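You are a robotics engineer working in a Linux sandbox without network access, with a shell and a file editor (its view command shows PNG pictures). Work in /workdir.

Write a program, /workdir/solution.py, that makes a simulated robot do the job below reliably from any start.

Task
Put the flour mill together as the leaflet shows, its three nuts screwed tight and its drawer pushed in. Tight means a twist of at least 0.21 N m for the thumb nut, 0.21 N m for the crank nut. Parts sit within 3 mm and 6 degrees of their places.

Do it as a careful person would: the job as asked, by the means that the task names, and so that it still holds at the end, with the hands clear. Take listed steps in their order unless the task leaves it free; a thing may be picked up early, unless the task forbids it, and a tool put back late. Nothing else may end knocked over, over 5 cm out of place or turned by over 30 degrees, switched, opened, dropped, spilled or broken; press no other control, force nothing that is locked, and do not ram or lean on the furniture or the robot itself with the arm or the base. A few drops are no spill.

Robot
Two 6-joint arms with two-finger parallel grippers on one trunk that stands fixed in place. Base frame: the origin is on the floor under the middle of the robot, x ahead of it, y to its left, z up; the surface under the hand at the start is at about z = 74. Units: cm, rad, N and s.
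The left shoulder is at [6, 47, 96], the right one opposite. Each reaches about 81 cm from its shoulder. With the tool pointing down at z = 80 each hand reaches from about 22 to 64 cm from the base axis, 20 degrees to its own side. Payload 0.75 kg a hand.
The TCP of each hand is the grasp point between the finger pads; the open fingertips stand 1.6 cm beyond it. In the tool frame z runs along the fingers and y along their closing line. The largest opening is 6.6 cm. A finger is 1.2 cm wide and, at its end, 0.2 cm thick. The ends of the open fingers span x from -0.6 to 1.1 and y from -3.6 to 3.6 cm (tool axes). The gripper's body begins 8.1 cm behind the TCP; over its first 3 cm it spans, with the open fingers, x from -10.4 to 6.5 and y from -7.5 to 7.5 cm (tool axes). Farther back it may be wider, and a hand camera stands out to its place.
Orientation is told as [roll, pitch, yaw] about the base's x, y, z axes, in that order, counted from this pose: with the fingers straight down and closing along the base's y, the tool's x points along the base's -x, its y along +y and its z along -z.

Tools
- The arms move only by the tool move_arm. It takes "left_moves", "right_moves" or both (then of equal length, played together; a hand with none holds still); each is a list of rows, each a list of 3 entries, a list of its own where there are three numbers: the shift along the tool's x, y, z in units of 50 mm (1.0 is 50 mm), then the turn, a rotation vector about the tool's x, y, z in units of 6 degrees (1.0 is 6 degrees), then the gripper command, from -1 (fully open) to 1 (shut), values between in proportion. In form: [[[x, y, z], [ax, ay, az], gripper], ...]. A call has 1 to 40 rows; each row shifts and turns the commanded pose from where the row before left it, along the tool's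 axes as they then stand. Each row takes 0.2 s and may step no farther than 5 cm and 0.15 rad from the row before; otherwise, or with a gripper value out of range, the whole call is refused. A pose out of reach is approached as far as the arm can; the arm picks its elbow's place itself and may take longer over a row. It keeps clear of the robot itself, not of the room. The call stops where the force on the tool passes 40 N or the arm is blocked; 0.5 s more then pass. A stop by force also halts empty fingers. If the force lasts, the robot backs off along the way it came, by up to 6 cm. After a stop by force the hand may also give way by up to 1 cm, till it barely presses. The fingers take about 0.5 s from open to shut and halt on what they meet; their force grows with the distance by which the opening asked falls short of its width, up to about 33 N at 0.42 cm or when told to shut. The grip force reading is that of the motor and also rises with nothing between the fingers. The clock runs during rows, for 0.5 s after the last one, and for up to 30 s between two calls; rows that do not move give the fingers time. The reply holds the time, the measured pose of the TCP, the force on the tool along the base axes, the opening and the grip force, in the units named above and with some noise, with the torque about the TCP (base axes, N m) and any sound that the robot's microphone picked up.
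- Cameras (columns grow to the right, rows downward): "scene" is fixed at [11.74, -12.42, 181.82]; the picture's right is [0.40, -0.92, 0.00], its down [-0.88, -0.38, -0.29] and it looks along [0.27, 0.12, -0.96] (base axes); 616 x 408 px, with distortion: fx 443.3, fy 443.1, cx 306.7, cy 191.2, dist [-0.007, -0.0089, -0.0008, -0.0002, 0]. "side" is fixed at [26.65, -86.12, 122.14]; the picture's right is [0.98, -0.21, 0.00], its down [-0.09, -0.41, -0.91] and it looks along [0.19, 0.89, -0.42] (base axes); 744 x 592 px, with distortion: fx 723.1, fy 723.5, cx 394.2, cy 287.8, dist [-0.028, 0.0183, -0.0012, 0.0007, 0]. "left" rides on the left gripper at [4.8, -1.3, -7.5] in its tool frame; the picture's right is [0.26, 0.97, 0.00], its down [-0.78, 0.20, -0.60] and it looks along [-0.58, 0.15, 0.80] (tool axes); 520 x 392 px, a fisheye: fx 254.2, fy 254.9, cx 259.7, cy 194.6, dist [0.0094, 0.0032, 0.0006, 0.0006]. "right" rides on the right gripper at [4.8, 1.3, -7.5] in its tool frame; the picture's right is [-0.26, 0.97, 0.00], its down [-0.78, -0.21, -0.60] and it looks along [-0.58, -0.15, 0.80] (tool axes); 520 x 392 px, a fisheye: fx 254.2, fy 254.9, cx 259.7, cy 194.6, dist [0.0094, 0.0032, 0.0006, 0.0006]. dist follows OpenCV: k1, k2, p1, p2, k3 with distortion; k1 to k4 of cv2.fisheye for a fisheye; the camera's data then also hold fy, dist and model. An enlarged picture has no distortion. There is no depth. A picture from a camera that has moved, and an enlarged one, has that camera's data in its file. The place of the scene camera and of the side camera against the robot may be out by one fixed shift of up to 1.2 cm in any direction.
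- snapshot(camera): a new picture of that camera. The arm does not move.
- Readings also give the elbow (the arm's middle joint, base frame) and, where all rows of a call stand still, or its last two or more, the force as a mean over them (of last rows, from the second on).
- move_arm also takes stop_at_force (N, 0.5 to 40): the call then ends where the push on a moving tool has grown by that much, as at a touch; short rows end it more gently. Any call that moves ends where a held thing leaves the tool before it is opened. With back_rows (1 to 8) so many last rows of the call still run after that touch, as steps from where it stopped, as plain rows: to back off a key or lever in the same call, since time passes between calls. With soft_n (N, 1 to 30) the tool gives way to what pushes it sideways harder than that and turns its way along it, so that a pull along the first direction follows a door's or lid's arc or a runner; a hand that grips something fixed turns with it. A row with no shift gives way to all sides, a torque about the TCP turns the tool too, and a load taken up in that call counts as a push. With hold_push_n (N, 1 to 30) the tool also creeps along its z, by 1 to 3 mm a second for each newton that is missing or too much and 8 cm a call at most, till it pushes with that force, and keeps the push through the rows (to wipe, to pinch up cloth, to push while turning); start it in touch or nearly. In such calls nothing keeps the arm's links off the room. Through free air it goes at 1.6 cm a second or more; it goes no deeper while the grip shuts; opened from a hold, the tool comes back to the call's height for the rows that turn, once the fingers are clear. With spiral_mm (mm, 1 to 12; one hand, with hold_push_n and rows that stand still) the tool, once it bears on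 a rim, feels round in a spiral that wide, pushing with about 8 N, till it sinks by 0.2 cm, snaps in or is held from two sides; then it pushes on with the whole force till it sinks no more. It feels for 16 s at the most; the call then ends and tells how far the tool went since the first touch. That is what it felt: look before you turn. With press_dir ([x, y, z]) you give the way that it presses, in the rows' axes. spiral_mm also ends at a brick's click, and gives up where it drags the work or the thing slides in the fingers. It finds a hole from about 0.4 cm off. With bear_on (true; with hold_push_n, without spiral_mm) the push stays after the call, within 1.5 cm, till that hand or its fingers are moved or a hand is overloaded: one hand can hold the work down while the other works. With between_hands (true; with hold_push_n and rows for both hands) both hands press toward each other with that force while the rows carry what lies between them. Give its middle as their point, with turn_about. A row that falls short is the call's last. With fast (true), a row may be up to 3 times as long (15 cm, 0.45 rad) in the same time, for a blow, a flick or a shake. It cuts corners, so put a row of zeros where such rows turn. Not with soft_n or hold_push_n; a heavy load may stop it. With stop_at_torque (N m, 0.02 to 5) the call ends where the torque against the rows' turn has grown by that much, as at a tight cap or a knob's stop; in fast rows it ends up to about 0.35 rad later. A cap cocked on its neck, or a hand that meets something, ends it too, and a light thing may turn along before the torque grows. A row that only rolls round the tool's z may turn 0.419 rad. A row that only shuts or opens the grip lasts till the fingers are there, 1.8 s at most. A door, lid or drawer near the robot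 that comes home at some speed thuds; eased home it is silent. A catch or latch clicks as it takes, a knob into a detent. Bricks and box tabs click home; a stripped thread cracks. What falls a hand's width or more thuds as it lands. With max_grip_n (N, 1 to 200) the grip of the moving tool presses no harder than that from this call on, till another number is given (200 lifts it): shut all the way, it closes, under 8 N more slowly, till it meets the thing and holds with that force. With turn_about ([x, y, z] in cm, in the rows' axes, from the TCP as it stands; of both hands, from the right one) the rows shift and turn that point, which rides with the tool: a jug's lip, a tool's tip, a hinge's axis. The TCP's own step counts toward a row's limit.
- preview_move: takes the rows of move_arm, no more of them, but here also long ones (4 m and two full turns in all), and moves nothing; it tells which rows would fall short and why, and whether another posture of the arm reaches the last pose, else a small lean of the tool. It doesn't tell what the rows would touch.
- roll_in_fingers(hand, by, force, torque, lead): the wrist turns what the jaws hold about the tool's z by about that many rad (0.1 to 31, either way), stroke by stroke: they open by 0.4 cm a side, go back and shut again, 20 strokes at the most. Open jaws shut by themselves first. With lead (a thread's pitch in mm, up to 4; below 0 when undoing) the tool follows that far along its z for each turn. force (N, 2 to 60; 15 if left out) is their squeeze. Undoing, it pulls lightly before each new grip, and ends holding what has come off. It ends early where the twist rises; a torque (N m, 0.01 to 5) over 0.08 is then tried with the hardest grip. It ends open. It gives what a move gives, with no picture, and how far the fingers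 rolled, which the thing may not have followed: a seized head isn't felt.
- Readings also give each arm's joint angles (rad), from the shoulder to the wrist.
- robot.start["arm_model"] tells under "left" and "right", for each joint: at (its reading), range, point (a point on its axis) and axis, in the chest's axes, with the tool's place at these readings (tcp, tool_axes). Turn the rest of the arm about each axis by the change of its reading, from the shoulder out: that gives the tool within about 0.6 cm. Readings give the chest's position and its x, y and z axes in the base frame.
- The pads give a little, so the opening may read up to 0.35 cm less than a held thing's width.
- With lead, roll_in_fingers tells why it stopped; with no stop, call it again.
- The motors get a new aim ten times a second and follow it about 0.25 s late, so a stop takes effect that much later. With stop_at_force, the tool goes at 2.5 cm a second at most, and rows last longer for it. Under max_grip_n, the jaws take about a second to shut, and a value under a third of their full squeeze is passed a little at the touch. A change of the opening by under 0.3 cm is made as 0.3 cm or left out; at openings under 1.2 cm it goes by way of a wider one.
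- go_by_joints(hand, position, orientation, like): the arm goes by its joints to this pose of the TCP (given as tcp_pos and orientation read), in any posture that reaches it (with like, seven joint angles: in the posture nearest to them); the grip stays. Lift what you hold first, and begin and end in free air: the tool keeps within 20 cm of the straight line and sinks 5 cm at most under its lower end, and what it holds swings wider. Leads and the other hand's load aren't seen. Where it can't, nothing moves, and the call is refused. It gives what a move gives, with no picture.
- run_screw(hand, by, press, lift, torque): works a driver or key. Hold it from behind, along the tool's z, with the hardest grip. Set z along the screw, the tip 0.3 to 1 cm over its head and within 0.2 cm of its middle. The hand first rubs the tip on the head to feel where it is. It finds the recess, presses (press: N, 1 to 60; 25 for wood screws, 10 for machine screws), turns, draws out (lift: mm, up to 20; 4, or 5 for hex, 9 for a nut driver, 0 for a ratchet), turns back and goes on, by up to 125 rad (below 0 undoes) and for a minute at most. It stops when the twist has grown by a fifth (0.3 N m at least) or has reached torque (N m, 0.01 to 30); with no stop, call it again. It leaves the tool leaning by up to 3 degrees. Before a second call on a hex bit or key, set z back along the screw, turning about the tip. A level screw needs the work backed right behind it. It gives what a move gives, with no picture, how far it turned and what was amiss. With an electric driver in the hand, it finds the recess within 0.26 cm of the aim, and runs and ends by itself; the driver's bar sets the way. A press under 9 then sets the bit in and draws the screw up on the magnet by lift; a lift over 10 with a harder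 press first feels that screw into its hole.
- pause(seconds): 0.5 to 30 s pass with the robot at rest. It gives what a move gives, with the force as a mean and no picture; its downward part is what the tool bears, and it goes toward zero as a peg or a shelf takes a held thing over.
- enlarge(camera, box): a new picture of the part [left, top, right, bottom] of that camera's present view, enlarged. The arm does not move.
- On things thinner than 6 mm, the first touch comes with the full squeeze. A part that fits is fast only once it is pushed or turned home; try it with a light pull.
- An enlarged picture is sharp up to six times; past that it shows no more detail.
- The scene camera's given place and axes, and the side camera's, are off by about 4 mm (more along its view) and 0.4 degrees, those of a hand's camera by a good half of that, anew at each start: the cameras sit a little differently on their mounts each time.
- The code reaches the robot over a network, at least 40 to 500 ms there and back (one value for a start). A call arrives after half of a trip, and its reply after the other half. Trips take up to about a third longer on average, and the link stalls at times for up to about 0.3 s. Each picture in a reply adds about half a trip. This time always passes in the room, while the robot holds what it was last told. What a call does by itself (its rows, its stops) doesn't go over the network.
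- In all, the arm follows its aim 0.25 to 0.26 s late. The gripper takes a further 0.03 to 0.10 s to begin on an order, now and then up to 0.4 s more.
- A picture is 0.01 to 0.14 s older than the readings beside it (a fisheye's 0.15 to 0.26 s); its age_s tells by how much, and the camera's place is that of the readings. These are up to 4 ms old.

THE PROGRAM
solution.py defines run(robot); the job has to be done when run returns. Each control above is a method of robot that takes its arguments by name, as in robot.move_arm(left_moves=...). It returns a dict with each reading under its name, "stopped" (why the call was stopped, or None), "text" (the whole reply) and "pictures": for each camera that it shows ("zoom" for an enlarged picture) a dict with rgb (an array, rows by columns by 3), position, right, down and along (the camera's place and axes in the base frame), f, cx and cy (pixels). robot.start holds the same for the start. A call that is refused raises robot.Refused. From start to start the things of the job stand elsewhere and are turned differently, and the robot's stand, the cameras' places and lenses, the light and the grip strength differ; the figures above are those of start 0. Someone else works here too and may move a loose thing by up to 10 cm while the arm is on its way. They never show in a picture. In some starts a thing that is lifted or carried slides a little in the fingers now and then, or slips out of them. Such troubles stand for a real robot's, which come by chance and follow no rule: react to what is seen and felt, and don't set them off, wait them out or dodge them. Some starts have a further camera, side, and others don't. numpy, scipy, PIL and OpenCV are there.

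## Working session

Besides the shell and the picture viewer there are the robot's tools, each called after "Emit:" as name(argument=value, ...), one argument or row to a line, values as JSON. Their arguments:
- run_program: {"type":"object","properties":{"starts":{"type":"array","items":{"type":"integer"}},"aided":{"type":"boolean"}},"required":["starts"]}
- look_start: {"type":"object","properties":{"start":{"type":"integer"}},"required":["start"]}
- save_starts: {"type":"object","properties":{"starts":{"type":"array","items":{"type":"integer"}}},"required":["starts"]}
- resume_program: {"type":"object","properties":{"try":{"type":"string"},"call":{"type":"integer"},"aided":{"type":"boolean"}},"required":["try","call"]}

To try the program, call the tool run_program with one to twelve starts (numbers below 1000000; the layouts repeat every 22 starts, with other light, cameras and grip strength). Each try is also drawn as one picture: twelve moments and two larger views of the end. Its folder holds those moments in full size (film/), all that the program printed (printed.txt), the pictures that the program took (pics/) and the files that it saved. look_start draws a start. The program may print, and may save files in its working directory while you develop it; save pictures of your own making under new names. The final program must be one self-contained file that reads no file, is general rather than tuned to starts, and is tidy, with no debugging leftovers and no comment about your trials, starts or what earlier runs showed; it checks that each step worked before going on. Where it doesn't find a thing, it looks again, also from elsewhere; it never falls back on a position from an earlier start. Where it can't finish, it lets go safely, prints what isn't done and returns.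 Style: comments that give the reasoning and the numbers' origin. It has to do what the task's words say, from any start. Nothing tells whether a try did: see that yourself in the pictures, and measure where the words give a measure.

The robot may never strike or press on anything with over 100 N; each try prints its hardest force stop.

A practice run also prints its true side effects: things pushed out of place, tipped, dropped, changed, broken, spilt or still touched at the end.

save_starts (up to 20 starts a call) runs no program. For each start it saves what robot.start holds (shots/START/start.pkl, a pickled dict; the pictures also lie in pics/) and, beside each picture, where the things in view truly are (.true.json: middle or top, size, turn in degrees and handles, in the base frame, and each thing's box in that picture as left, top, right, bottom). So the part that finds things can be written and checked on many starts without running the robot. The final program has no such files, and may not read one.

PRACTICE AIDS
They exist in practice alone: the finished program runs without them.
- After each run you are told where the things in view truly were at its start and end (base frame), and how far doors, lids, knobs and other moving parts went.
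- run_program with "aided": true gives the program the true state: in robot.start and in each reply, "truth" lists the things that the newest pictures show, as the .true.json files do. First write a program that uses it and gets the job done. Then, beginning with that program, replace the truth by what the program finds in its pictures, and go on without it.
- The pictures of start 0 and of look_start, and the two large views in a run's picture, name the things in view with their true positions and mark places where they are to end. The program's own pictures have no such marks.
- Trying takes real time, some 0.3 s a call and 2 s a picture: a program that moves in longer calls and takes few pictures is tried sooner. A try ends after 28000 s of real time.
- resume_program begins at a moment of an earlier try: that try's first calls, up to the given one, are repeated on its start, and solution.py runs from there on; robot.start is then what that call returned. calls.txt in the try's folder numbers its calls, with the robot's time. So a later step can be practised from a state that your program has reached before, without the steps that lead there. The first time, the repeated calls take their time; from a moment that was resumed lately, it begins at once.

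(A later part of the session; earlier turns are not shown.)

View /workdir/pics/m.png

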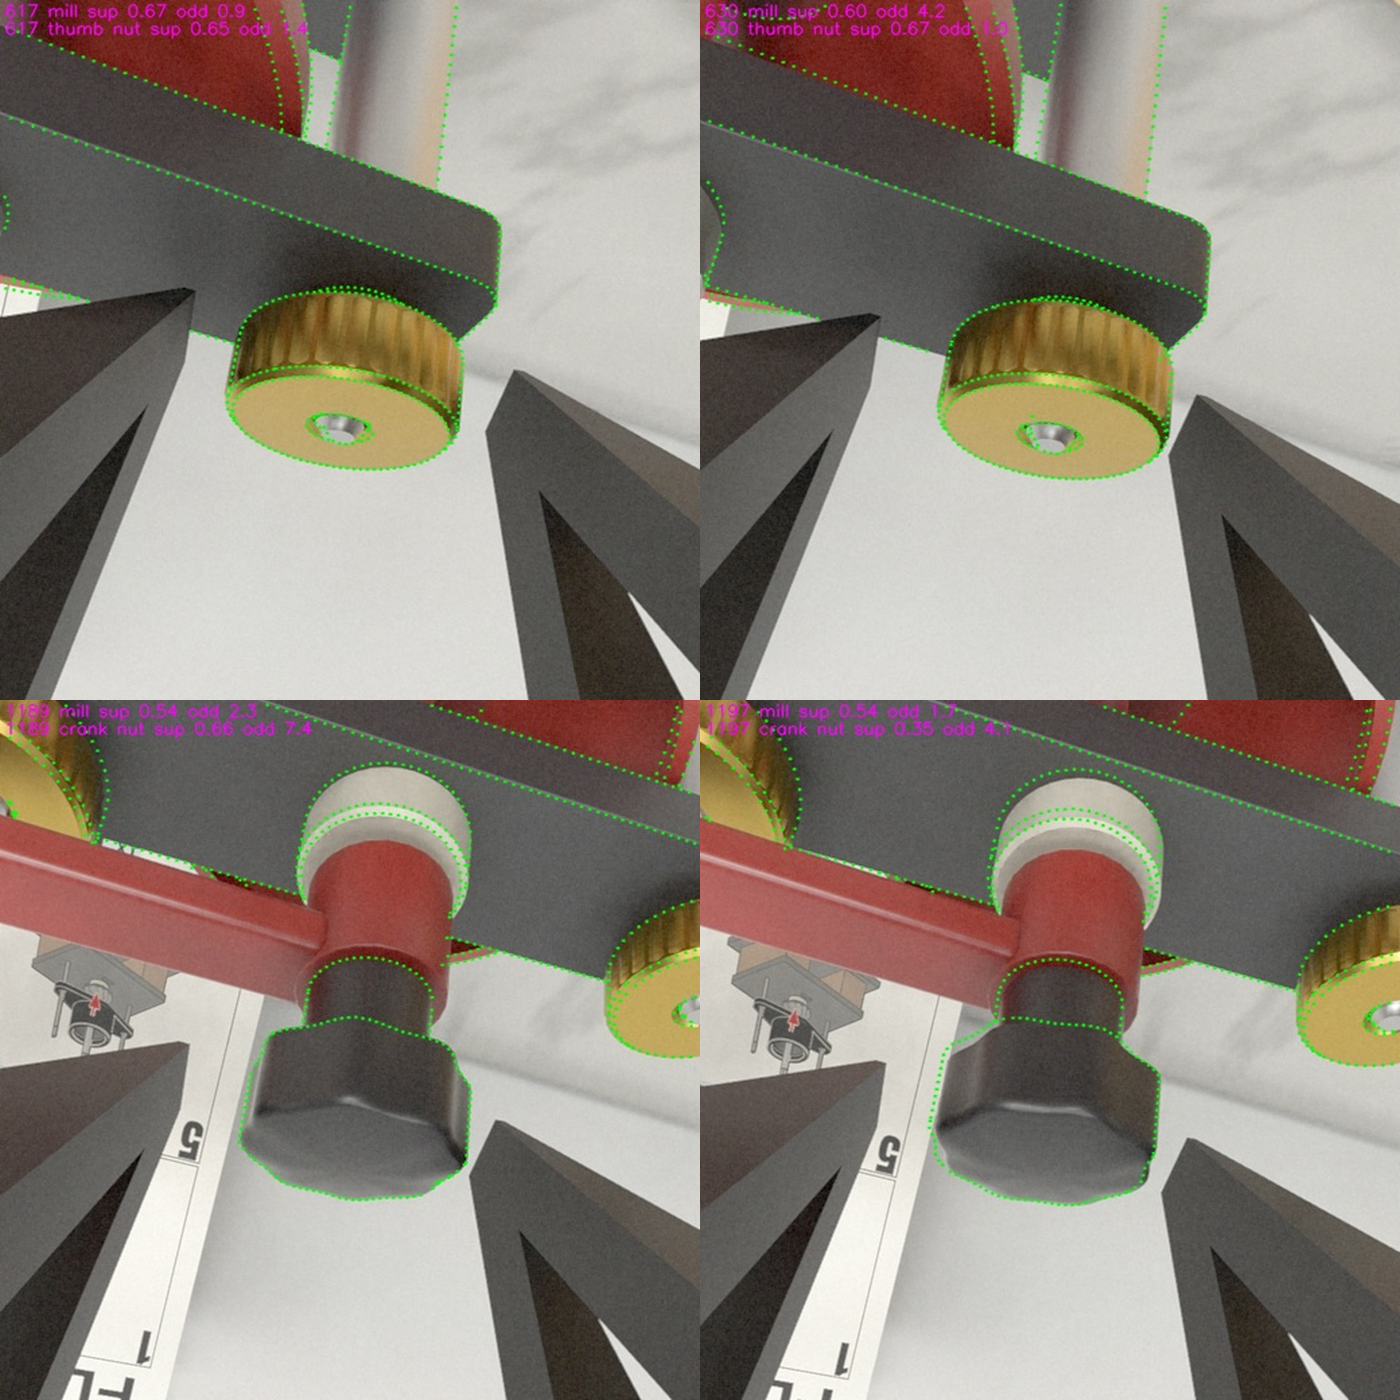

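```bash
cd /workdir; wc -l src/*.py; cat src/50_arm.py src/70_paths.py
```

```text
   138 src/10_math.py
   117 src/20_mesh.py
   193 src/30_vision.py
   160 src/40_shapes.py
    89 src/45_belief.py
   296 src/50_arm.py
   235 src/60_world.py
   124 src/70_paths.py
   183 src/75_parts.py
   238 src/80_hands.py
   362 src/81_find.py
   192 src/82_plan.py
   131 src/85_nuts.py
   149 src/87_crank.py
   179 src/88_base.py
   266 src/90_job.py
  3052 total
# ---------------------------------------------------------------------------
# An arm. Its angles here are: waist (azimuth), upper arm (from the vertical),
# elbow's bend, forearm's roll, wrist's bend and the tool's roll.
# ---------------------------------------------------------------------------

# Links, the upper arm's crook and the joints' ranges are those of robot.start["arm_model"].
LINKS, CROOK = np.array([30.585, 30.0, 19.973]), 0.197
# Elbow and wrist keep a little bent: stretched out they could not take up the sag.
LEAST = np.array([-2.9, -1.5, 0.25, -2.9, 0.25, -2.95])
MOST = np.array([2.9, 1.38, 2.8, 2.9, 2.13, 2.95])
# A joint stops short of its aim by its sag and its friction (rad, and rad per N m of weight).
SAG = np.array([0, 2.03, 1.65, 8.0, 2.0, 0]) / 1000
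STICK = np.array([2.5, 4.6, 3.5, 2.3, 3.0, 2.3]) / 1000
STICK_BY_LOAD = np.array([0, 1.0, 0.55, 0, 0, 0]) / 1000
STIFFNESS = np.array([43, 265, 227, 10.4, 37, 10.4])       # N m per rad, from how the tool yields
# The hidden error: joint offsets, flex under weight, link lengths, shoulder, tool, and a rest
# that changes with the posture.
HIDDEN = np.concatenate([np.array([1.2, 0.8, 0.8, 2.5, 2.5, 3.0]) * DEG, [0.0005, 0.002, 0.005], [0.15, 0.15],
                         sigmas(0.4, 0.3), sigmas(0.04, 0.12), sigmas(0.07, 0.15)])


LATTICE = np.array(list(itertools.product(range(-3, 4), repeat=3)), float)


def turn_y(a):
    c, s = math.cos(a), math.sin(a)
    return np.array([[c, 0, s], [0, 1, 0], [-s, 0, c]])


def turn_z(a):
    c, s = math.cos(a), math.sin(a)
    return np.array([[c, -s, 0], [s, c, 0], [0, 0, 1]])


def chain(q, links=LINKS):
    """Seen from the shoulder: the tool's pose, and a point on each joint and its axis."""
    waist = turn_z(q[0])
    forearm = waist @ turn_y(q[1] + q[2])
    rolled = forearm @ turn_z(q[3])
    R = rolled @ turn_y(q[4]) @ turn_z(q[5])
    elbow = links[0] * (waist @ turn_y(q[1]))[:, 2]
    wrist = elbow + links[1] * forearm[:, 2]
    return (pose(wrist + links[2] * R[:, 2], R), np.array([0 * UP, 0 * UP, elbow, wrist, wrist, wrist]),
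            np.array([UP, waist[:, 1], waist[:, 1], forearm[:, 2], rolled[:, 1], R[:, 2]]))


def unchain(T, links=LINKS):
    """The angles for a pose seen from the shoulder, and how far it lies out of reach."""
    x, y, z = T[:3, 3] - links[2] * T[:3, 2]
    span = math.sqrt(x * x + y * y + z * z)
    bend = math.acos(min(1.0, max(-1.0, (span ** 2 - links[0] ** 2 - links[1] ** 2) / (2 * links[0] * links[1]))))
    upper = math.atan2(math.hypot(x, y), z) - math.atan2(links[1] * math.sin(bend), links[0] + links[1] * math.cos(bend))
    waist = math.atan2(y, x)
    R = (turn_z(waist) @ turn_y(upper + bend)).T @ T[:3, :3]
    q = [waist, upper, bend, math.atan2(R[1, 2], R[0, 2]), math.atan2(math.hypot(R[0, 2], R[1, 2]), R[2, 2]),
         math.atan2(R[2, 1], -R[2, 0])]
    return np.array(q), max(0.0, span - links[0] - links[1])


def joint_slopes(q, point=(0, 0, 0)):
    """How each joint moves a point of the tool and turns the tool, in the room's axes."""
    T, points, axes = chain(q)
    return np.concatenate([np.cross(axes, apply(T, point) - points).T, axes.T])


def weight_torques(q):
    """N m on each joint from upper arm, forearm and hand, taken as three point masses (kg)."""
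    T, points, axes = chain(q)
    torques = np.zeros(6)
    for mass, place, n in ((0.93, 0.74 * points[2], 2), (1.14, 0.47 * points[2] + 0.53 * points[3], 4),
                           (0.96, apply(T, (-2, 0, -10)), 6)):
        lever = place - points[:n]
        torques[:n] += 0.0981 * mass * (lever[:, 0] * axes[:n, 1] - lever[:, 1] * axes[:n, 0])
    return torques


def play(q):
    """The least and the most by which the commands can lead the joints without moving them."""
    torques = weight_torques(q)
    friction = STICK + STICK_BY_LOAD * np.abs(torques)
    return -SAG * torques - friction, -SAG * torques + friction


def link_mesh(q):
    """Upper arm and forearm as square beams, seen from the shoulder."""
    _, points, axes = chain(q)
    mesh = Mesh()
    for a, b in ((points[1], points[2]), (points[2], points[3])):
        across = np.array([axes[1], np.cross(unit(b - a), axes[1])])
        mesh.hull([end + 4 * np.array(corner) @ across for end in (a, b + 4 * unit(b - a))
                   for corner in itertools.product((-1, 1), repeat=2)])
    return mesh


class Arm:
    """Knows where its tool truly is, and drives it there in spite of sag and friction."""

    def __init__(self, robot, belief, side):
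        self.robot, self.belief, self.side = robot, belief, side
        self.sign = 1 if side == "left" else -1
        self.shoulder = np.array([6.0, 47.0 * self.sign, 96.0])
        self.hidden = np.zeros(len(HIDDEN))
        self.index = belief.add(self, HIDDEN)
        self.q = None
        self.take(robot.start)
        self.aim = self.q.copy()          # the angles that the motors aim at, as far as they can be told
        self.opening = WIDEST
        self.held = None
        self.moving = False
        self.palm = palm_mesh(-1.3 * self.sign)
        self.palm_cloud = self.palm.cloud(0.8)

    # --- what is known

    def take(self, reply):
        self.reply = reply
        self.gap = reply[self.side + "_finger_gap"]
        self.read(pose(reply[self.side + "_tcp_pos"], from_rpy(reply[self.side + "_orientation"])))

    def read(self, told):
        q = unchain(shifted(told, -self.shoulder))[0]
        if self.q is not None:  # the farther the arm goes, the less of the unexplained error stays
            keep = math.exp(-norm(q - self.q) ** 1.5 / 0.5)
            rest, cov = self.index[-6:], self.belief.cov
            self.hidden[-6:] *= keep
            cov[rest] *= keep
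            cov[:, rest] *= keep
            cov[rest, rest] += (1 - keep ** 2) * HIDDEN[-6:] ** 2
        self.q, self._pose = q, None

    def nudge(self, change):
        self.hidden += change
        self._pose = None

    def loosen(self, spread):
        self.belief.cov[self.index[-6:], self.index[-6:]] += np.square(spread)

    def _errors(self, q):
        h = self.hidden
        bent = h[:6].copy()
        bent[[1, 2, 4]] += h[6:9] * (weight_torques(q)[[1, 2, 4]] - (9, 5, 0))
        return bent, LINKS + (h[9], h[10], 0), pose(self.shoulder) @ twist(h[11:17]), twist(h[17:23] + h[23:])

    def pose_at(self, q):
        bent, links, shoulder, tool = self._errors(q)
        return shoulder @ chain(q + bent, links)[0] @ tool

    @property
    def pose(self):
        if self._pose is None:
            self._pose = self.pose_at(self.q)
        return self._pose

    def slopes(self):
        T, points, _ = chain(self.q + self.hidden[:6])
        back = T[:3, :3].T
        joints = np.kron(np.eye(2), back) @ joint_slopes(self.q + self.hidden[:6])
        links = np.pad(back @ unit([points[2], points[3] - points[2]]).T, ((0, 3), (0, 0)))
        J = np.zeros((6, len(self.belief.cov)))
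        J[:, self.index] = np.hstack([joints, joints[:, [1, 2, 4]] * (weight_torques(self.q)[[1, 2, 4]] - (9, 5, 0)),
                                      links, adjoint(inverse(T)), np.eye(6), np.eye(6)])
        return J

    def angles_for(self, T, slack=0.0):
        """The readings at which the tool truly has this pose, or None if they are out of range."""
        q = unchain(shifted(T, -self.shoulder))[0]
        bent, links, shoulder, tool = self._errors(q)
        q, beyond = unchain(inverse(shoulder) @ T @ inverse(tool), links)
        q = q - self._errors(q - bent)[0]
        return None if beyond or (q < LEAST - slack).any() or (q > MOST + slack).any() else q

    def need(self, T):
        q = self.angles_for(T, np.array([0.09, 0.09, 0.17, 0.09, 0.14, 0.09]))
        if q is None:
            raise NoWay(f"a pose is out of the {self.side} arm's reach")
        return q

    # --- moving

    def row(self, shift=(0, 0, 0), turn=(0, 0, 0)):
        return [[float(v) / 5 for v in shift], [float(v) / (6 * DEG) for v in turn],
                float(np.clip(1 - 2 * self.opening / WIDEST, -1, 1))]

    def rows_to(self, aims):
        rows, here = [], chain(self.aim)[0]
        for aim in aims:
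            goal = chain(aim)[0]
            whole = untwist(inverse(here) @ goal)
            for left in range(int(max(norm(whole[:3]) / 4.8, norm(whole[3:]) / 0.145)) + 1, 0, -1):
                step = between(here, goal, 1 / left)
                rows.append(self.row(*untwist(inverse(here) @ step).reshape(2, 3)))
                here = step
        self.aim = np.array(aims[-1])
        return rows

    def aims_for(self, path):
        """The commands that bring the joints along these angles; a joint that is to stay keeps its own."""
        aims, aim, before = [], self.aim, self.q
        for q in path:
            least, most = play(q)
            aim, before = np.where(q > before, q + most, np.where(q < before, q + least, aim)), q
            aims.append(aim)
        return aims

    def send(self, rows, **options):
        self.moving = True
        for first in range(0, len(rows), 40):
            try:
                self.take(self.robot.move_arm(**{self.side + "_moves": rows[first:first + 40]}, **options))
                why = self.reply["stopped"]
            except self.robot.Refused as refusal:
                why = f"refused, {refusal}"
            if why:
                self.rest()
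                raise Trouble(f"the {self.side} arm was stopped: {why}")

    def settle(self):
        """A picture is up to 0.26 s older than its readings, so the arm has to have stood for that long."""
        if self.moving:
            self.moving = False
            self.take(self.robot.pause(seconds=0.5))
            self.loosen(sigmas(0.02, 0.05))

    def learn(self, before, expected, share):
        """In free air, joints that end elsewhere than expected tell where their motors truly aim."""
        self.aim = self.aim + share * (expected != before) * (self.q - expected)
        self.aim = np.clip(self.aim, *(self.q + edge for edge in play(self.q)))

    def follow(self, path, free=True, push=None, point=(0, 0, 0)):
        """Go along a list of angles, and push with this force (N, in the room's axes) at a point of the tool."""
        before, aims = self.q, self.aims_for(path)
        if push is not None:
            aims = [aim + push @ joint_slopes(q, point)[:3] / 100 / STIFFNESS for aim, q in zip(aims, path)]
        self.send(self.rows_to(aims))
        if free:
            self.learn(before, path[-1], 0.9)

    def relax(self):
        """Take the push off, so that the hand does not spring forward as it opens."""
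        self.send(self.rows_to([np.clip(self.aim, *(self.q + edge for edge in play(self.q)))]))

    def rest(self):
        """Command the pose at which the arm stands, after a call that left its command unknown."""
        self.aim = self.q + np.mean(play(self.q), 0)
        T = shifted(chain(self.aim)[0], self.shoulder)
        a = self.aim * (-self.sign, 1, 1, -self.sign, 1, -self.sign)
        with contextlib.suppress(self.robot.Refused):     # then the next moves in free air tell the command
            self.take(self.robot.go_by_joints(hand=self.side, position=T[:3, 3].tolist(), orientation=to_rpy(T),
                                              like=[a[0], a[1] - CROOK, 0.0, a[2] + CROOK, a[3], a[4], a[5]]))

    def line(self, goal, step=1.0, start=None):
        """The angles along the straight way to a pose, `step` cm to a row."""
        start = self.pose if start is None else start
        whole = untwist(inverse(start) @ goal)
        n = int(max(norm(whole[:3]) / step, norm(whole[3:]) / (0.05 * step))) + 1
        return [self.need(between(start, goal, k / n)) for k in range(1, n + 1)]

    def miss(self, goal, point):
        """How far a point of the tool, and the tool's axes, are from the goal; in the room's axes."""
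        return np.concatenate([apply(goal, point) - apply(self.pose, point),
                               rot_vector(goal[:3, :3] @ self.pose[:3, :3].T)])

    def shift_rows(self, steps):
        """Rows that shift the command by these steps in the room, and do not turn it."""
        T = chain(self.aim)[0]
        self.aim = unchain(shifted(T, np.sum(steps, 0)))[0]
        return [self.row(step @ T[:3, :3]) for step in np.asarray(steps, float)]

    def inch(self, way, point, free=True):
        """Move a point of the tool a short way, to about 0.3 mm.

        The robot takes turns of the tool in steps of 0.01 rad, which throws the joints off by a
        millimetre or two. So this only shifts the command, by what the joints' friction calls for.
        Returns how far the point has stayed behind.
        """
        before, start = self.q, apply(self.pose, point)
        least, most = play(before)
        J = joint_slopes(before, point)[:3]
        by_shift = np.linalg.inv(joint_slopes(self.aim))[:, :3]
        best = np.array(way, float)
        for reach in (0.25, 0.12, 0.06, 0.03, 0.012):
            trials = best + reach * LATTICE
            aims = self.aim + trials @ by_shift.T
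            ends = np.clip(before, aims - most, aims - least)
            cost = (np.square(((ends - before) @ J.T - way) * (1, 1, 0.35)).sum(1)
                    + 0.002 * np.square(trials - way).sum(1))
            best, expected = trials[cost.argmin()], ends[cost.argmin()]
        n = int(norm(best) / 0.4) + 1
        self.send(self.shift_rows([best / n] * n))
        if free:
            self.learn(before, expected, 0.6)
        return start + J @ (expected - before) - apply(self.pose, point)

    def grip(self, opening, **options):
        self.opening = min(opening, WIDEST)
        self.send([self.row()] * 2, **options)
# ---------------------------------------------------------------------------
# Keeping clear
# ---------------------------------------------------------------------------

def link_spine(arm, q):
    """Points along forearm and wrist; the links lie within LINK_RADIUS of them."""
    T, points, _ = chain(q)
    return arm.shoulder + np.concatenate([np.linspace(points[2], points[3], 9), [apply(T, (0, 0, -17))]])


LINK_RADIUS = 4.2
BALL = unit([v for v in itertools.product((-1, 0, 1), repeat=3) if any(v)])


def off_shelf(points):
    """Half a centimetre is allowed for the error of its measures."""
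    return float(np.hypot(np.maximum(points[:, 0] - SHELF_X, 0), np.maximum(points[:, 2] - SHELF_Z, 0)).min()) - 0.5


def body_cloud(arm, q, gap):
    T = arm.pose_at(q)
    return np.concatenate([apply(T, arm.palm_cloud), apply(T, finger_cloud(round(gap, 1))),
                           (link_spine(arm, q)[:, None] + LINK_RADIUS * BALL).reshape(-1, 3)])


class Space:
    """What one arm must keep clear of, as things stand now."""

    def __init__(self, world, arm, without=(), also=()):
        self.arm = arm
        clouds = [apply(t.pose, t.cloud) for t in world.things if t.known and t.parent is not arm and t not in without]
        other = world.other(arm)
        if other not in without:
            clouds.append(body_cloud(other, other.q, other.gap))
        self.tree = cKDTree(np.concatenate([*clouds, *also, world.fence, [(0, 0, 0)]]))

    def room(self, points, most=4.0):
        return min(most, float(self.tree.query(points, distance_upper_bound=most)[0].min()))

    def hand_room(self, T, q, gap, load=None, most=4.0, low=0.0):
        """The least distance from the arm, and from its load (points in the tool's axes), to anything.

        Fingertips that are meant to go near what a part stands on are counted as `low` higher.
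        """
        body = apply(T, self.arm.palm_cloud)
        fingers = finger_cloud(round(gap, 1))
        rest = apply(T, fingers) + np.outer(np.clip(1 + fingers[:, 2] / 1.5, 0, 1), low * UP)
        if load is not None:
            rest = np.concatenate([rest, apply(T, load)])
        hand, spine = np.concatenate([body, rest]), link_spine(self.arm, q)
        return min(self.room(hand, most), body[:, 2].min() - TABLE, 2 * (rest[:, 2].min() - TABLE) + 0.5, off_shelf(hand),
                   min(self.room(spine, most + LINK_RADIUS), off_shelf(spine)) - LINK_RADIUS)


def joint_line(a, b):
    """Angles from a to b, in rows that move the tool by 3 cm and 0.13 rad at most."""
    J = joint_slopes((a + b) / 2) @ (b - a)
    n = int(max(norm(J[:3]) / 3.0, norm(J[3:]) / 0.13, np.abs(b - a).max() / 0.13)) + 1
    return list(np.linspace(a, b, n + 1)[1:])


def ways_out(arm, space, T, gap, load):
    """Straight ways up, or back along the fingers and up, that lose no room: (length, list of angles)."""
    first = arm.angles_for(T, 0.15)
    if first is None:
        first = arm.q
    least = space.hand_room(T, first, gap, load)
    ways = [(0.0, [first], least)]
    inward = unit((arm.shoulder - T[:3, 3]) * (1, 1, 0))
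    for direction, after in ((UP, UP), (UP, unit(UP + inward)), (-T[:3, 2], UP), (-T[:3, 2], unit(UP + inward))):
        path, here = [first], T
        for k in range(1, 15):
            here = shifted(here, 2.0 * (direction if k <= 3 else after))
            q = arm.angles_for(here, 0.05)
            room = space.hand_room(here, q, gap, load) if q is not None else -1
            if room < min(least - 0.25, 1.5) or room < 0.15:
                break
            path = path + [q]
            if k % 2 == 0 or k == 1:
                ways.append((2.0 * k, path, room))
    return ways


def route(world, arm, goal):
    """Angles that lead the arm and its load to the goal with room to spare."""
    space = Space(world, arm)
    load = apply(arm.held.local, arm.held.cloud) if arm.held else None
    arm.need(goal)
    outs, ins = (ways_out(arm, space, T, arm.gap, load) for T in (arm.pose, goal))
    pairs = sorted(itertools.product(outs, ins), key=lambda pair: pair[0][0] + pair[1][0])

    def clear(path, least):
        order = sorted(range(len(path)), key=lambda k: abs(k - len(path) / 2) % 4)
        return all(space.hand_room(arm.pose_at(path[k]), path[k], arm.gap, load, least + 0.1) >= least for k in order)

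    for least, over in ((2.0, False), (2.0, True), (1.0, False), (1.0, True), (0.4, False)):
        for (_, out, room_a), (_, into, room_b) in pairs:
            if min(room_a, room_b) < least:
                continue
            middle = joint_line(out[-1], into[-1])
            if over:  # by way of a posture that is drawn in and up
                via = (out[-1] + into[-1]) / 2 + (0, -0.5, 0.15, 0, 0, 0)
                middle = joint_line(out[-1], via) + joint_line(via, into[-1])
            if clear(middle, least):
                return out[1:] + middle + into[-2::-1]
    raise NoWay(f"no clear way for the {arm.side} arm")


def travel(world, arm, goal):
    """Go to a pose in free air; the last stretch is slowed, so that the arm ends as in a short move."""
    path = route(world, arm, goal)
    before = path[-2] if len(path) > 1 else arm.q
    arm.follow(path[:-1] + [before + share * (path[-1] - before) for share in (0.55, 0.85, 1)])


def rest_pose(arm):
    """Drawn in at the arm's own side: clear of the other arm, and of the scene camera's view of the table."""
    return pose((23, 50 * arm.sign, 108), tool_axes(0.2 * arm.sign, 0))


def park(world, *arms):
    for arm in sorted(arms, key=lambda arm: -arm.pose[2, 3]):
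        if norm(arm.pose[:3, 3] - rest_pose(arm)[:3, 3]) > 4:
            travel(world, arm, rest_pose(arm))
```

```bash
cd /workdir; cat src/75_parts.py src/80_hands.py
```

```text
# ---------------------------------------------------------------------------
# The parts, and how they are held
# ---------------------------------------------------------------------------

class Hold:
    """The tool's pose in a part's axes, the part's width between the pads, and a toll for a poorer hold."""

    def __init__(self, hand, width, toll):
        self.hand, self.width, self.toll = hand, width, toll
        self.opening = min(width + 1.5, WIDEST)
        self.tips = apply(hand, block(FINGER[-1][1:3], (-self.opening / 2, self.opening / 2), (TIP,)))


def pinches(spot, width, tilts, headings=range(0, 360, 15)):
    """Holds across a part, the fingers' lowest corner level with `spot`.

    A tilted hand reaches farther, and its camera sees the part's foot; the best tilt comes first.
    The more it is tilted, the farther ahead the corner goes, or a round part would be squeezed out.
    """
    found = []
    for heading, tilt in itertools.product(headings, tilts):
        R = tool_axes(heading * DEG, tilt * DEG)
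        corner = apply(flat(*spot, heading * DEG), (tilt / 70 - 0.49, 0, 0))
        found.append(Hold(pose(corner - R @ CORNER, R), width, 0.15 * tilts.index(tilt)))
    return found


def wall_pinches(swings):
    """The hopper is too wide for the hand: one finger goes inside its funnel, along the wall's slope."""
    found = []
    for roll, swing in itertools.product((90, -90), swings):
        R = tool_axes(0, 35.5 * DEG, roll * DEG) @ rot((0, swing * DEG, 0))
        found.append(Hold(pose((-3.28, 0, 3.4) - R @ PAD, R), 0.5, abs(swing) / 50))
    return found


def grabs(spot, width, headings=(0,)):
    """Makeshift holds from all round, the fingertips `depth` beyond a spot; for a part that lies awkwardly."""
    found = []
    for heading, tilt, roll, depth in itertools.product(headings, range(0, 181, 10), (0, 180), (0.6, 0.25)):
        R = tool_axes(heading * DEG, tilt * DEG, roll * DEG)
        found.append(Hold(pose(spot - R @ (PAD_X, 0, TIP - depth), R), width, 2.2 - 2 * depth))
    return found


Kind = collections.namedtuple("Kind", "mesh fold holds makeshifts", defaults=((), ()))
ROUND = 24       # fold: in how many turns about its axis a part looks the same
KINDS = {
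    "base": Kind(base_mesh, 1),
    "board": Kind(board_mesh, 2),
    "leaflet": Kind(leaflet_mesh, 1),
    "bushing": Kind(bushing_mesh, ROUND, pinches((0, 0, 1.17), 2.6, (35, 42, 25, 15), (0,)), grabs((0, 0, 1.17), 2.6)),
    "spindle": Kind(spindle_mesh, 4, pinches((0, 0, 7.8), 1.0, (42, 35, 50, 25)),
                    grabs((0, 0, 6.8), 1.0, range(0, 90, 10))),
    "burr": Kind(burr_mesh, 4, pinches((0, 0, 2.3), 2.4, (35, 42, 48)), grabs((0, 0, 2.75), 2.4, range(0, 90, 15))),
    "housing": Kind(housing_mesh, 2, pinches((0, 0, 2.6), 5.8, (42, 35, 48, 25, 12)),
                    grabs((0, 0, 2.8), 5.8, range(0, 180, 15))),
    "hopper": Kind(hopper_mesh, ROUND, wall_pinches((0, 20, -20)), wall_pinches((35, -35)) + grabs((0, 0, 1.3), 5.36)),
    "spacer": Kind(spacer_mesh, ROUND, pinches((0, 0, 6.1), 1.6, (42, 35, 50, 25), (0,)), grabs((0, 0, 4.9), 1.6)),
    "bridge": Kind(bridge_mesh, 2, pinches((0, 0, 0.1), 3.0, (35, 25, 42, 15, 47), (0,))),
    # Held by its knob, the crank would pivot unless the fingers close about along its arm.
    "crank": Kind(crank_mesh, 1, pinches((2.3, 0, 1.0), 1.3, (30, 36, 22, 42, 12, 0), (0, 180)),
                  grabs((CRANK_ARM, 0, 4.6), 2.6, (60, 90, 120, 240, 270, 300))),
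    "thumb nut": Kind(thumb_nut_mesh, ROUND, pinches((0.05, 0, 0.42), 2.7, (35, 42, 25, 15), (0,)),
                      grabs((0, 0, 0.72), 2.7)),
    "crank nut": Kind(crank_nut_mesh, 8, pinches((0.05, 0.02, 1.3), 2.9, (35, 42, 25, 15), (22.5,)),
                      grabs((0, 0, 1.6), 2.9, (0, 22.5))),
    "drawer": Kind(drawer_mesh, 1, pinches((0, -0.6, 2.9), 5.8, (35, 30, 25, 42, 12, 0), (90, 270)),
                   grabs((0, 0.5, 2.4), 5.8, (90, 270))
                   + [hold for x in (-1.5, 1.5) for hold in grabs((x, -3.425, 3.8), 0.77, (0, 180))]),
}
HOVER = 6.0      # from this far back along the fingers the hand's camera has a part in the middle of its view


def is_toppled(T):
    return lean_of(T) > 12 * DEG


def turns(fold):
    return [k * 2 * math.pi / fold for k in range(fold)]


@functools.lru_cache(None)
def toppled_poses(kind):
    """How a part can lie other than on its foot: on those faces of its hull that are under its centre."""
    mesh, fold = KINDS[kind].mesh(), KINDS[kind].fold
    faces, centre = ConvexHull(mesh.triangles.reshape(-1, 3)).equations, mesh.cloud(0.2).mean(0)
    heights, found = -faces @ (*centre, 1), []
    for k in np.argsort(heights):
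        down, lean = faces[k, :3], math.acos(np.clip(-faces[k, 2], -1, 1))
        steady = (faces @ (*centre + heights[k] * down, 1)).max() < 0.01 and heights[k] < heights.min() + 3.5
        on_foot = lean < 20 * DEG or lean > 160 * DEG and kind in ("spacer", "bridge")     # these have two
        # A part that is round, or nearly so, lies alike on all sides.
        alike = np.array([turn_z(turn) @ down for turn in turns(fold if fold < 4 else 72)])
        if steady and not on_foot and all((alike @ -T[2, :3]).max() < math.cos(12 * DEG) for T in found):
            R = rot(lean * unit(np.cross(down, -UP) + (1e-9, 0, 0)))
            found.append(pose(-R @ mesh.middle * (1, 1, 0) - faces[k, 3] * UP, R))
    return found


def attitudes(thing, step, upright=True, toppled=False):
    """The poses of a thing that rests with its middle over the origin, about `step` rad apart."""
    fold = 2 if thing.kind == "base" else KINDS[thing.kind].fold      # from above the base's ends look alike
    rests = [pose(-thing.mesh.middle * (1, 1, 0))] * upright + (toppled_poses(thing.kind) if toppled else [])
    found = []
    for T in rests:
        period = 2 * math.pi if abs(T[2, 2]) < 0.99 else 0.1 * step if fold == ROUND else 2 * math.pi / fold - 0.01
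        found += [flat(0, 0, 0, yaw) @ T for yaw in np.arange(0, period, step)]
    return found


def backed(T, by):
    return T @ pose((0, 0, -by))


def posture(arm, poses):
    """The angles for these poses and their comfort, 0 at best; None if one is out of reach."""
    if max(norm(backed(T, LINKS[2])[:3, 3] - arm.shoulder) for T in poses) > LINKS[:2].sum() + 2:
        return None
    path = []
    for T in poses:
        path.append(arm.angles_for(T))
        if path[-1] is None:
            return None
    q = np.array(path)
    elbow = q[:, 2].min()     # at 0.4 rad it has 1.2 cm of reach to spare
    return -(3 * max(0.0, 0.7 - elbow) + 10 * max(0.0, 0.4 - elbow) + 3 * max(0.0, 0.7 - q[:, 4].min())
             + 0.2 * np.abs(q[:, 3]).max() ** 2 + 0.05 * np.abs(q[:, 5]).max() ** 2), path


def ease(space, poses, gap, found=None):
    """How well the hand fares in these poses: 0 at best, None where it cannot be."""
    found = found or posture(space.arm, poses)
    if not found:
        return None
    room = 2.0
    for T, q in zip(poses, found[1]):
        room = min(room, space.hand_room(T, q, gap, most=2.0, low=1.0))
        if room < 0.45:
            return None
    return found[0] - (2.0 - room) ** 2 / 2


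def clear_of(mesh, holds):
    """Those of the holds at which the open hand is clear of the rest of the part."""
    own = cKDTree(mesh.cloud(0.3))
    palm = np.concatenate([palm_mesh(side).cloud(0.8) for side in (1.3, -1.3)])
    return [hold for hold in holds
            if all(own.query(apply(hold.hand, cloud), distance_upper_bound=1)[0].min() > room
                   for cloud, room in ((finger_cloud(hold.opening), 0.25), (palm, 0.6)))]


@functools.lru_cache(None)
def holds_of(kind, makeshift=False):
    if makeshift:
        return holds_of(kind) + clear_of(KINDS[kind].mesh(), KINDS[kind].makeshifts)
    return clear_of(KINDS[kind].mesh(), KINDS[kind].holds)


def options(space, thing, T, holds, clear, fold=None):
    """For each hold, the best ease of it where the part has the pose T, and the part's turn for that.

    The hand has to come from above, along its fingers, and to carry the part along the shift `clear`.
    """
    turned = [(turn, spun(T, turn)) for turn in turns(fold or KINDS[thing.kind].fold)]
    floor = apply(T, thing.cloud)[:, 2].min() + 0.12 if is_toppled(T) else -np.inf
    found = {}
    for hold in holds:
        ways = []
        for turn, part in turned:
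            hand = part @ hold.hand
            if hand[2, 2] < -0.45 and apply(part, hold.tips)[:, 2].min() > floor:
                poses = [shifted(hand, clear), hand, backed(hand, HOVER), backed(hand, HOVER / 2), shifted(hand, clear / 2)]
                angles = posture(space.arm, poses)
                if angles:
                    ways.append((angles, poses, turn))
        for angles, poses, turn in sorted(ways, key=lambda way: -way[0][0]):
            if hold in found and found[hold][0] >= angles[0] - hold.toll:     # the rest cannot be better
                break
            worth = ease(space, poses, hold.opening, angles)
            if worth is not None and space.hand_room(poses[1], angles[1][1], hold.width, low=1.0) > 0.45:     # also when shut
                found[hold] = max(found.get(hold, (-np.inf,)), (worth - hold.toll, turn))
    return found
# ---------------------------------------------------------------------------
# Taking a part, and putting it in its place
# ---------------------------------------------------------------------------

# By how much a part may have moved unseen, a little or much: in the fingers, or over the table.
SLID = (sigmas(0.12, 2), sigmas(0.5, 8))
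PUSHED = (sigmas((0.3, 0.3, 0.01), (0.05, 0.05, 4)), sigmas((1.5, 1.5, 0.01), (0.05, 0.05, 15)))
TUMBLED = sigmas(0.6, 12)      # a part that has fallen may lean on something
LIFT = 3.0 * UP      # frees a part from its peg or hole on the board


def slips(arm):
    """The ways in which a held part may have slid: most readily it sinks, or pivots about the line between the pads."""
    A = adjoint(inverse(arm.held.local) @ pose(PAD))
    pivoted = A @ np.diag(sigmas((0.1, 0.03, 0.1), (1.5, 8, 1.5)) ** 2) @ A.T
    return SLID[0], sigmas((0.1, 0.1, 1.2), 2), pivoted, SLID[1]


def survey(world, arm, within=34):
    """The hand camera's whole view. The things in it tell where the hand truly is."""
    picture = world.shoot(arm.side)
    near = [t for t in world.things if t.known and t.parent is None and norm(t.pose[:3, 3] - arm.pose[:3, 3]) < within]
    return picture, {t: world.see(picture, t, PUSHED[:1]) for t in sorted(near, key=lambda t: -t.mesh.radius)}


def inspect(world, arm, thing, border=0.8):
    """Have a close look at a thing that is not in the hand; if it is on the mill, at the mill first."""
    picture = world.close_up(arm.side, thing, border=border)
    if thing.parent is None:
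        return world.see(picture, thing, PUSHED + (TUMBLED,) * thing.fell)
    world.see(picture, world.base, PUSHED[:1])
    return world.see(picture, thing, SLID)


def confirm(world, arm, thing, border=0.8, may_hide=False):
    seen = inspect(world, arm, thing, border)
    if seen is False or seen is None and not may_hide:
        thing.known = False
        thing.not_at.append(thing.pose)
        raise Trouble(f"the {thing.kind} is not where it was")


def close_in(arm, goal, within=0.1):
    for _ in range(4):
        way = arm.miss(goal, PAD)[:3]
        if norm(way) < within:
            break
        arm.inch(way, PAD)


def reach_for(world, arm, thing, hold):
    """Bring the open fingers around a thing."""
    arm.grip(hold.opening)
    travel(world, arm, backed(thing.pose @ hold.hand, HOVER))
    survey(world, arm)
    confirm(world, arm, thing, 1.5, may_hide=True)
    goal = thing.pose @ hold.hand
    if Space(world, arm, (thing,)).hand_room(goal, arm.need(goal), hold.opening, low=1.0) < 0.15:
        raise Trouble(f"the {thing.kind} is nearer to its neighbours than it was")
    arm.follow(arm.line(backed(goal, 2.0)))
    confirm(world, arm, thing)
    arm.follow(arm.line(backed(thing.pose @ hold.hand, 0.6), 0.5))
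    close_in(arm, thing.pose @ hold.hand)


def has_width(arm, width):
    """The pads give, so the opening may read up to 0.35 cm less than the width."""
    return -0.38 < arm.gap - width < 0.3


def shut_on(arm, thing, width):
    opening = arm.opening
    arm.grip(0)
    if not has_width(arm, width):
        arm.grip(opening)
        raise Trouble(f"the fingers missed the {thing.kind}")


def pick(world, arm, thing, hold, lift=LIFT):
    reach_for(world, arm, thing, hold)
    shut_on(arm, thing, hold.width)
    thing.hang_on(arm)
    thing.loosen(SLID[0])
    arm.held, thing.not_at = thing, []
    arm.follow(arm.line(shifted(arm.pose, lift), 0.6), free=False)
    if not world.look(arm.side, thing, slips(arm)):
        raise Trouble(f"the {thing.kind} is not seen in the hand")


def withdraw(arm, opening):
    arm.grip(opening)
    arm.follow(arm.line(backed(arm.pose, 3.0), 0.6), free=False)


def let_go(world, arm, parent):
    """Open the fingers and draw them back; True if the part is then seen."""
    thing, arm.held = arm.held, None
    thing.hang_on(parent)
    thing.loosen(SLID[0])
    withdraw(arm, arm.gap + 1.6)
    return inspect(world, arm, thing)


class Way:
    """The straight way on which a held part comes to its seat, a pose in the base's axes.

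    Heights are counted from the seat along the z of `axes`, which is up for all but the drawer.
    Above the height `clear` the part is in free air.
    """

    def __init__(self, world, arm, seat, axes, clear):
        self.world, self.arm, self.held, self.seat, self.axes, self.clear = world, arm, arm.held, seat, axes, clear
        self.aside = np.zeros(3)

    @property
    def frame(self):
        return self.world.base.pose @ self.seat @ self.axes

    def part_at(self, height, aside=0.0):
        x, y, turn = self.aside + aside
        return self.frame @ flat(x, y, height, turn) @ inverse(self.axes)

    def hand_at(self, height, aside=0.0):
        return self.part_at(height, aside) @ inverse(self.held.local)

    @property
    def offset(self):
        return untwist(inverse(self.part_at(0) @ self.axes) @ self.held.pose @ self.axes)

    @property
    def height(self):
        return self.offset[2]

    def is_open(self, *heights):
        """Whether the hand, as it holds the part now, can be at these heights."""
        space = Space(self.world, self.arm)
        poses = [self.hand_at(height) for height in heights]
        path = [self.arm.angles_for(T, 0.05) for T in poses]
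        return all(q is not None and space.hand_room(T, q, self.arm.gap, low=1.0) > 0.3 for T, q in zip(poses, path))

    def along(self, path, free=False, push=0.0):
        self.arm.follow(path, free, -push * self.frame[:3, 2], self.held.local[:3, 3])

    def go(self, height, push=0.0):
        self.along(self.arm.line(self.hand_at(height), 0.6), height > self.clear and not push, push)

    def inch(self, height):
        if norm(self.offset[3:]) > 1.0 * DEG:  # shifts alone let the hand's tilt drift
            return self.go(height)
        self.arm.inch(self.part_at(height)[:3, 3] - self.held.pose[:3, 3], self.held.local[:3, 3], height > self.clear)

    def sink(self, low, step, most):
        """Lower the part to this height, pushing with up to `most` N; False where it is held up."""
        push = 0.0
        while self.height > low + 0.1:
            before = self.height
            goal = max(before - step, low - 0.15)
            if push or before - goal > 0.5:
                self.go(goal, push=push)
            else:
                self.inch(goal)
            note('      sink %.2f -> %.2f push %.0f' % (before, goal, push), self.offset[:3], self.offset[3:] / DEG, self.arm.reply[self.arm.side + "_ft_force"])
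            if norm(self.offset[:2]) > 1.0:
                raise Trouble(f"the {self.held.kind} is forced off its way")
            share = (before - self.height) / (before - goal)
            if share < 0.3 and push >= most:
                return False
            push = push + 1.5 if share < 0.3 else max(0.0, push - 3.0) if share > 0.9 else push
        return True

    def wiggle(self, reach, turn):
        """Rub the part about on what holds it up; True if it has sunk."""
        before, t = self.height, np.linspace(0, 2 * math.pi, 25)[1:]
        asides = np.c_[reach * np.sin(3 * t), reach * np.sin(4 * t), turn * np.sin(2 * t)]
        self.along([self.arm.need(self.hand_at(before - 0.1, aside)) for aside in asides], push=2.0)
        note('      wiggle', self.offset[:3], self.offset[3:] / DEG)
        return self.height < before - 0.2

    def sight(self, gate):
        """Look at the held part and at the mill, near where they meet."""
        world, held = self.world, self.held
        spots = np.concatenate([apply(held.pose, held.cloud[::5]),
                                apply(self.part_at(gate), block((-1, 1), (-1, 1), (-1, 0)))])
        picture = world.shoot(self.arm.side, spots, 0.6)
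        held.loosen(sigmas(0.02, 0.3))
        if not world.see(picture, held, slips(self.arm)):
            raise Trouble(f"the {held.kind} is not seen in the hand")
        world.see(picture, world.base, PUSHED[:1])
        for thing in world.all("spindle"):
            if thing.parent is world.base:
                world.see(picture, thing)

    def approach(self, gate, lead):
        """Come from anywhere to 1 cm before the first narrow place."""
        world, arm = self.world, self.arm
        travel(world, arm, self.hand_at(gate + lead))
        if survey(world, arm)[1].get(world.base) is False:
            confirm(world, arm, world.base)
        self.sight(gate)
        self.go(gate + 1.0)


# Where a part is held up again and again, the aim is moved about by a little (cm, cm, rad).
DITHER = [(0, 0, 0), (0.07, 0, 0.05), (-0.07, 0, -0.05), (0, 0.07, 0), (0, -0.07, 0.09), (0.14, 0, -0.09),
          (-0.14, 0, 0), (0, 0.14, 0.05), (0, -0.14, -0.05)]


def edge_down(way, gate):
    """Look from just above a narrow place, and close in on it."""
    way.sight(gate)
    for _ in range(2):
        if way.height > gate + 0.4:
            way.inch(max(way.height - 0.35, gate + 0.2))
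            note('      over', way.offset[:3], way.offset[3:] / DEG)


def work_down(way, low, step, most):
    """Lower the part to this height. Where it is held up: wiggle it, or lift it, look and try again."""
    for aside in DITHER:
        if way.sink(low, step, most) or way.wiggle(0.15, 0.07) and way.sink(low, step, most):
            way.aside = np.zeros(3)
            return
        stop, way.aside = way.height, np.array(aside)
        note('   blocked at', stop)
        way.go(stop + 1.2)
        way.go(stop + 0.8)
        edge_down(way, stop)
    raise Trouble(f"the {way.held.kind} does not go on")


def pass_gates(way, gates):
    """Bring the part through its gates, the heights at which its foot meets a narrow place."""
    for gate in gates:
        if way.height > gate - 0.3:
            note('  gate', gate)
            work_down(way, gate + 0.9, 1.5, 6.0)
            edge_down(way, gate)
            work_down(way, gate - 0.3, 0.3, 1.5)
```

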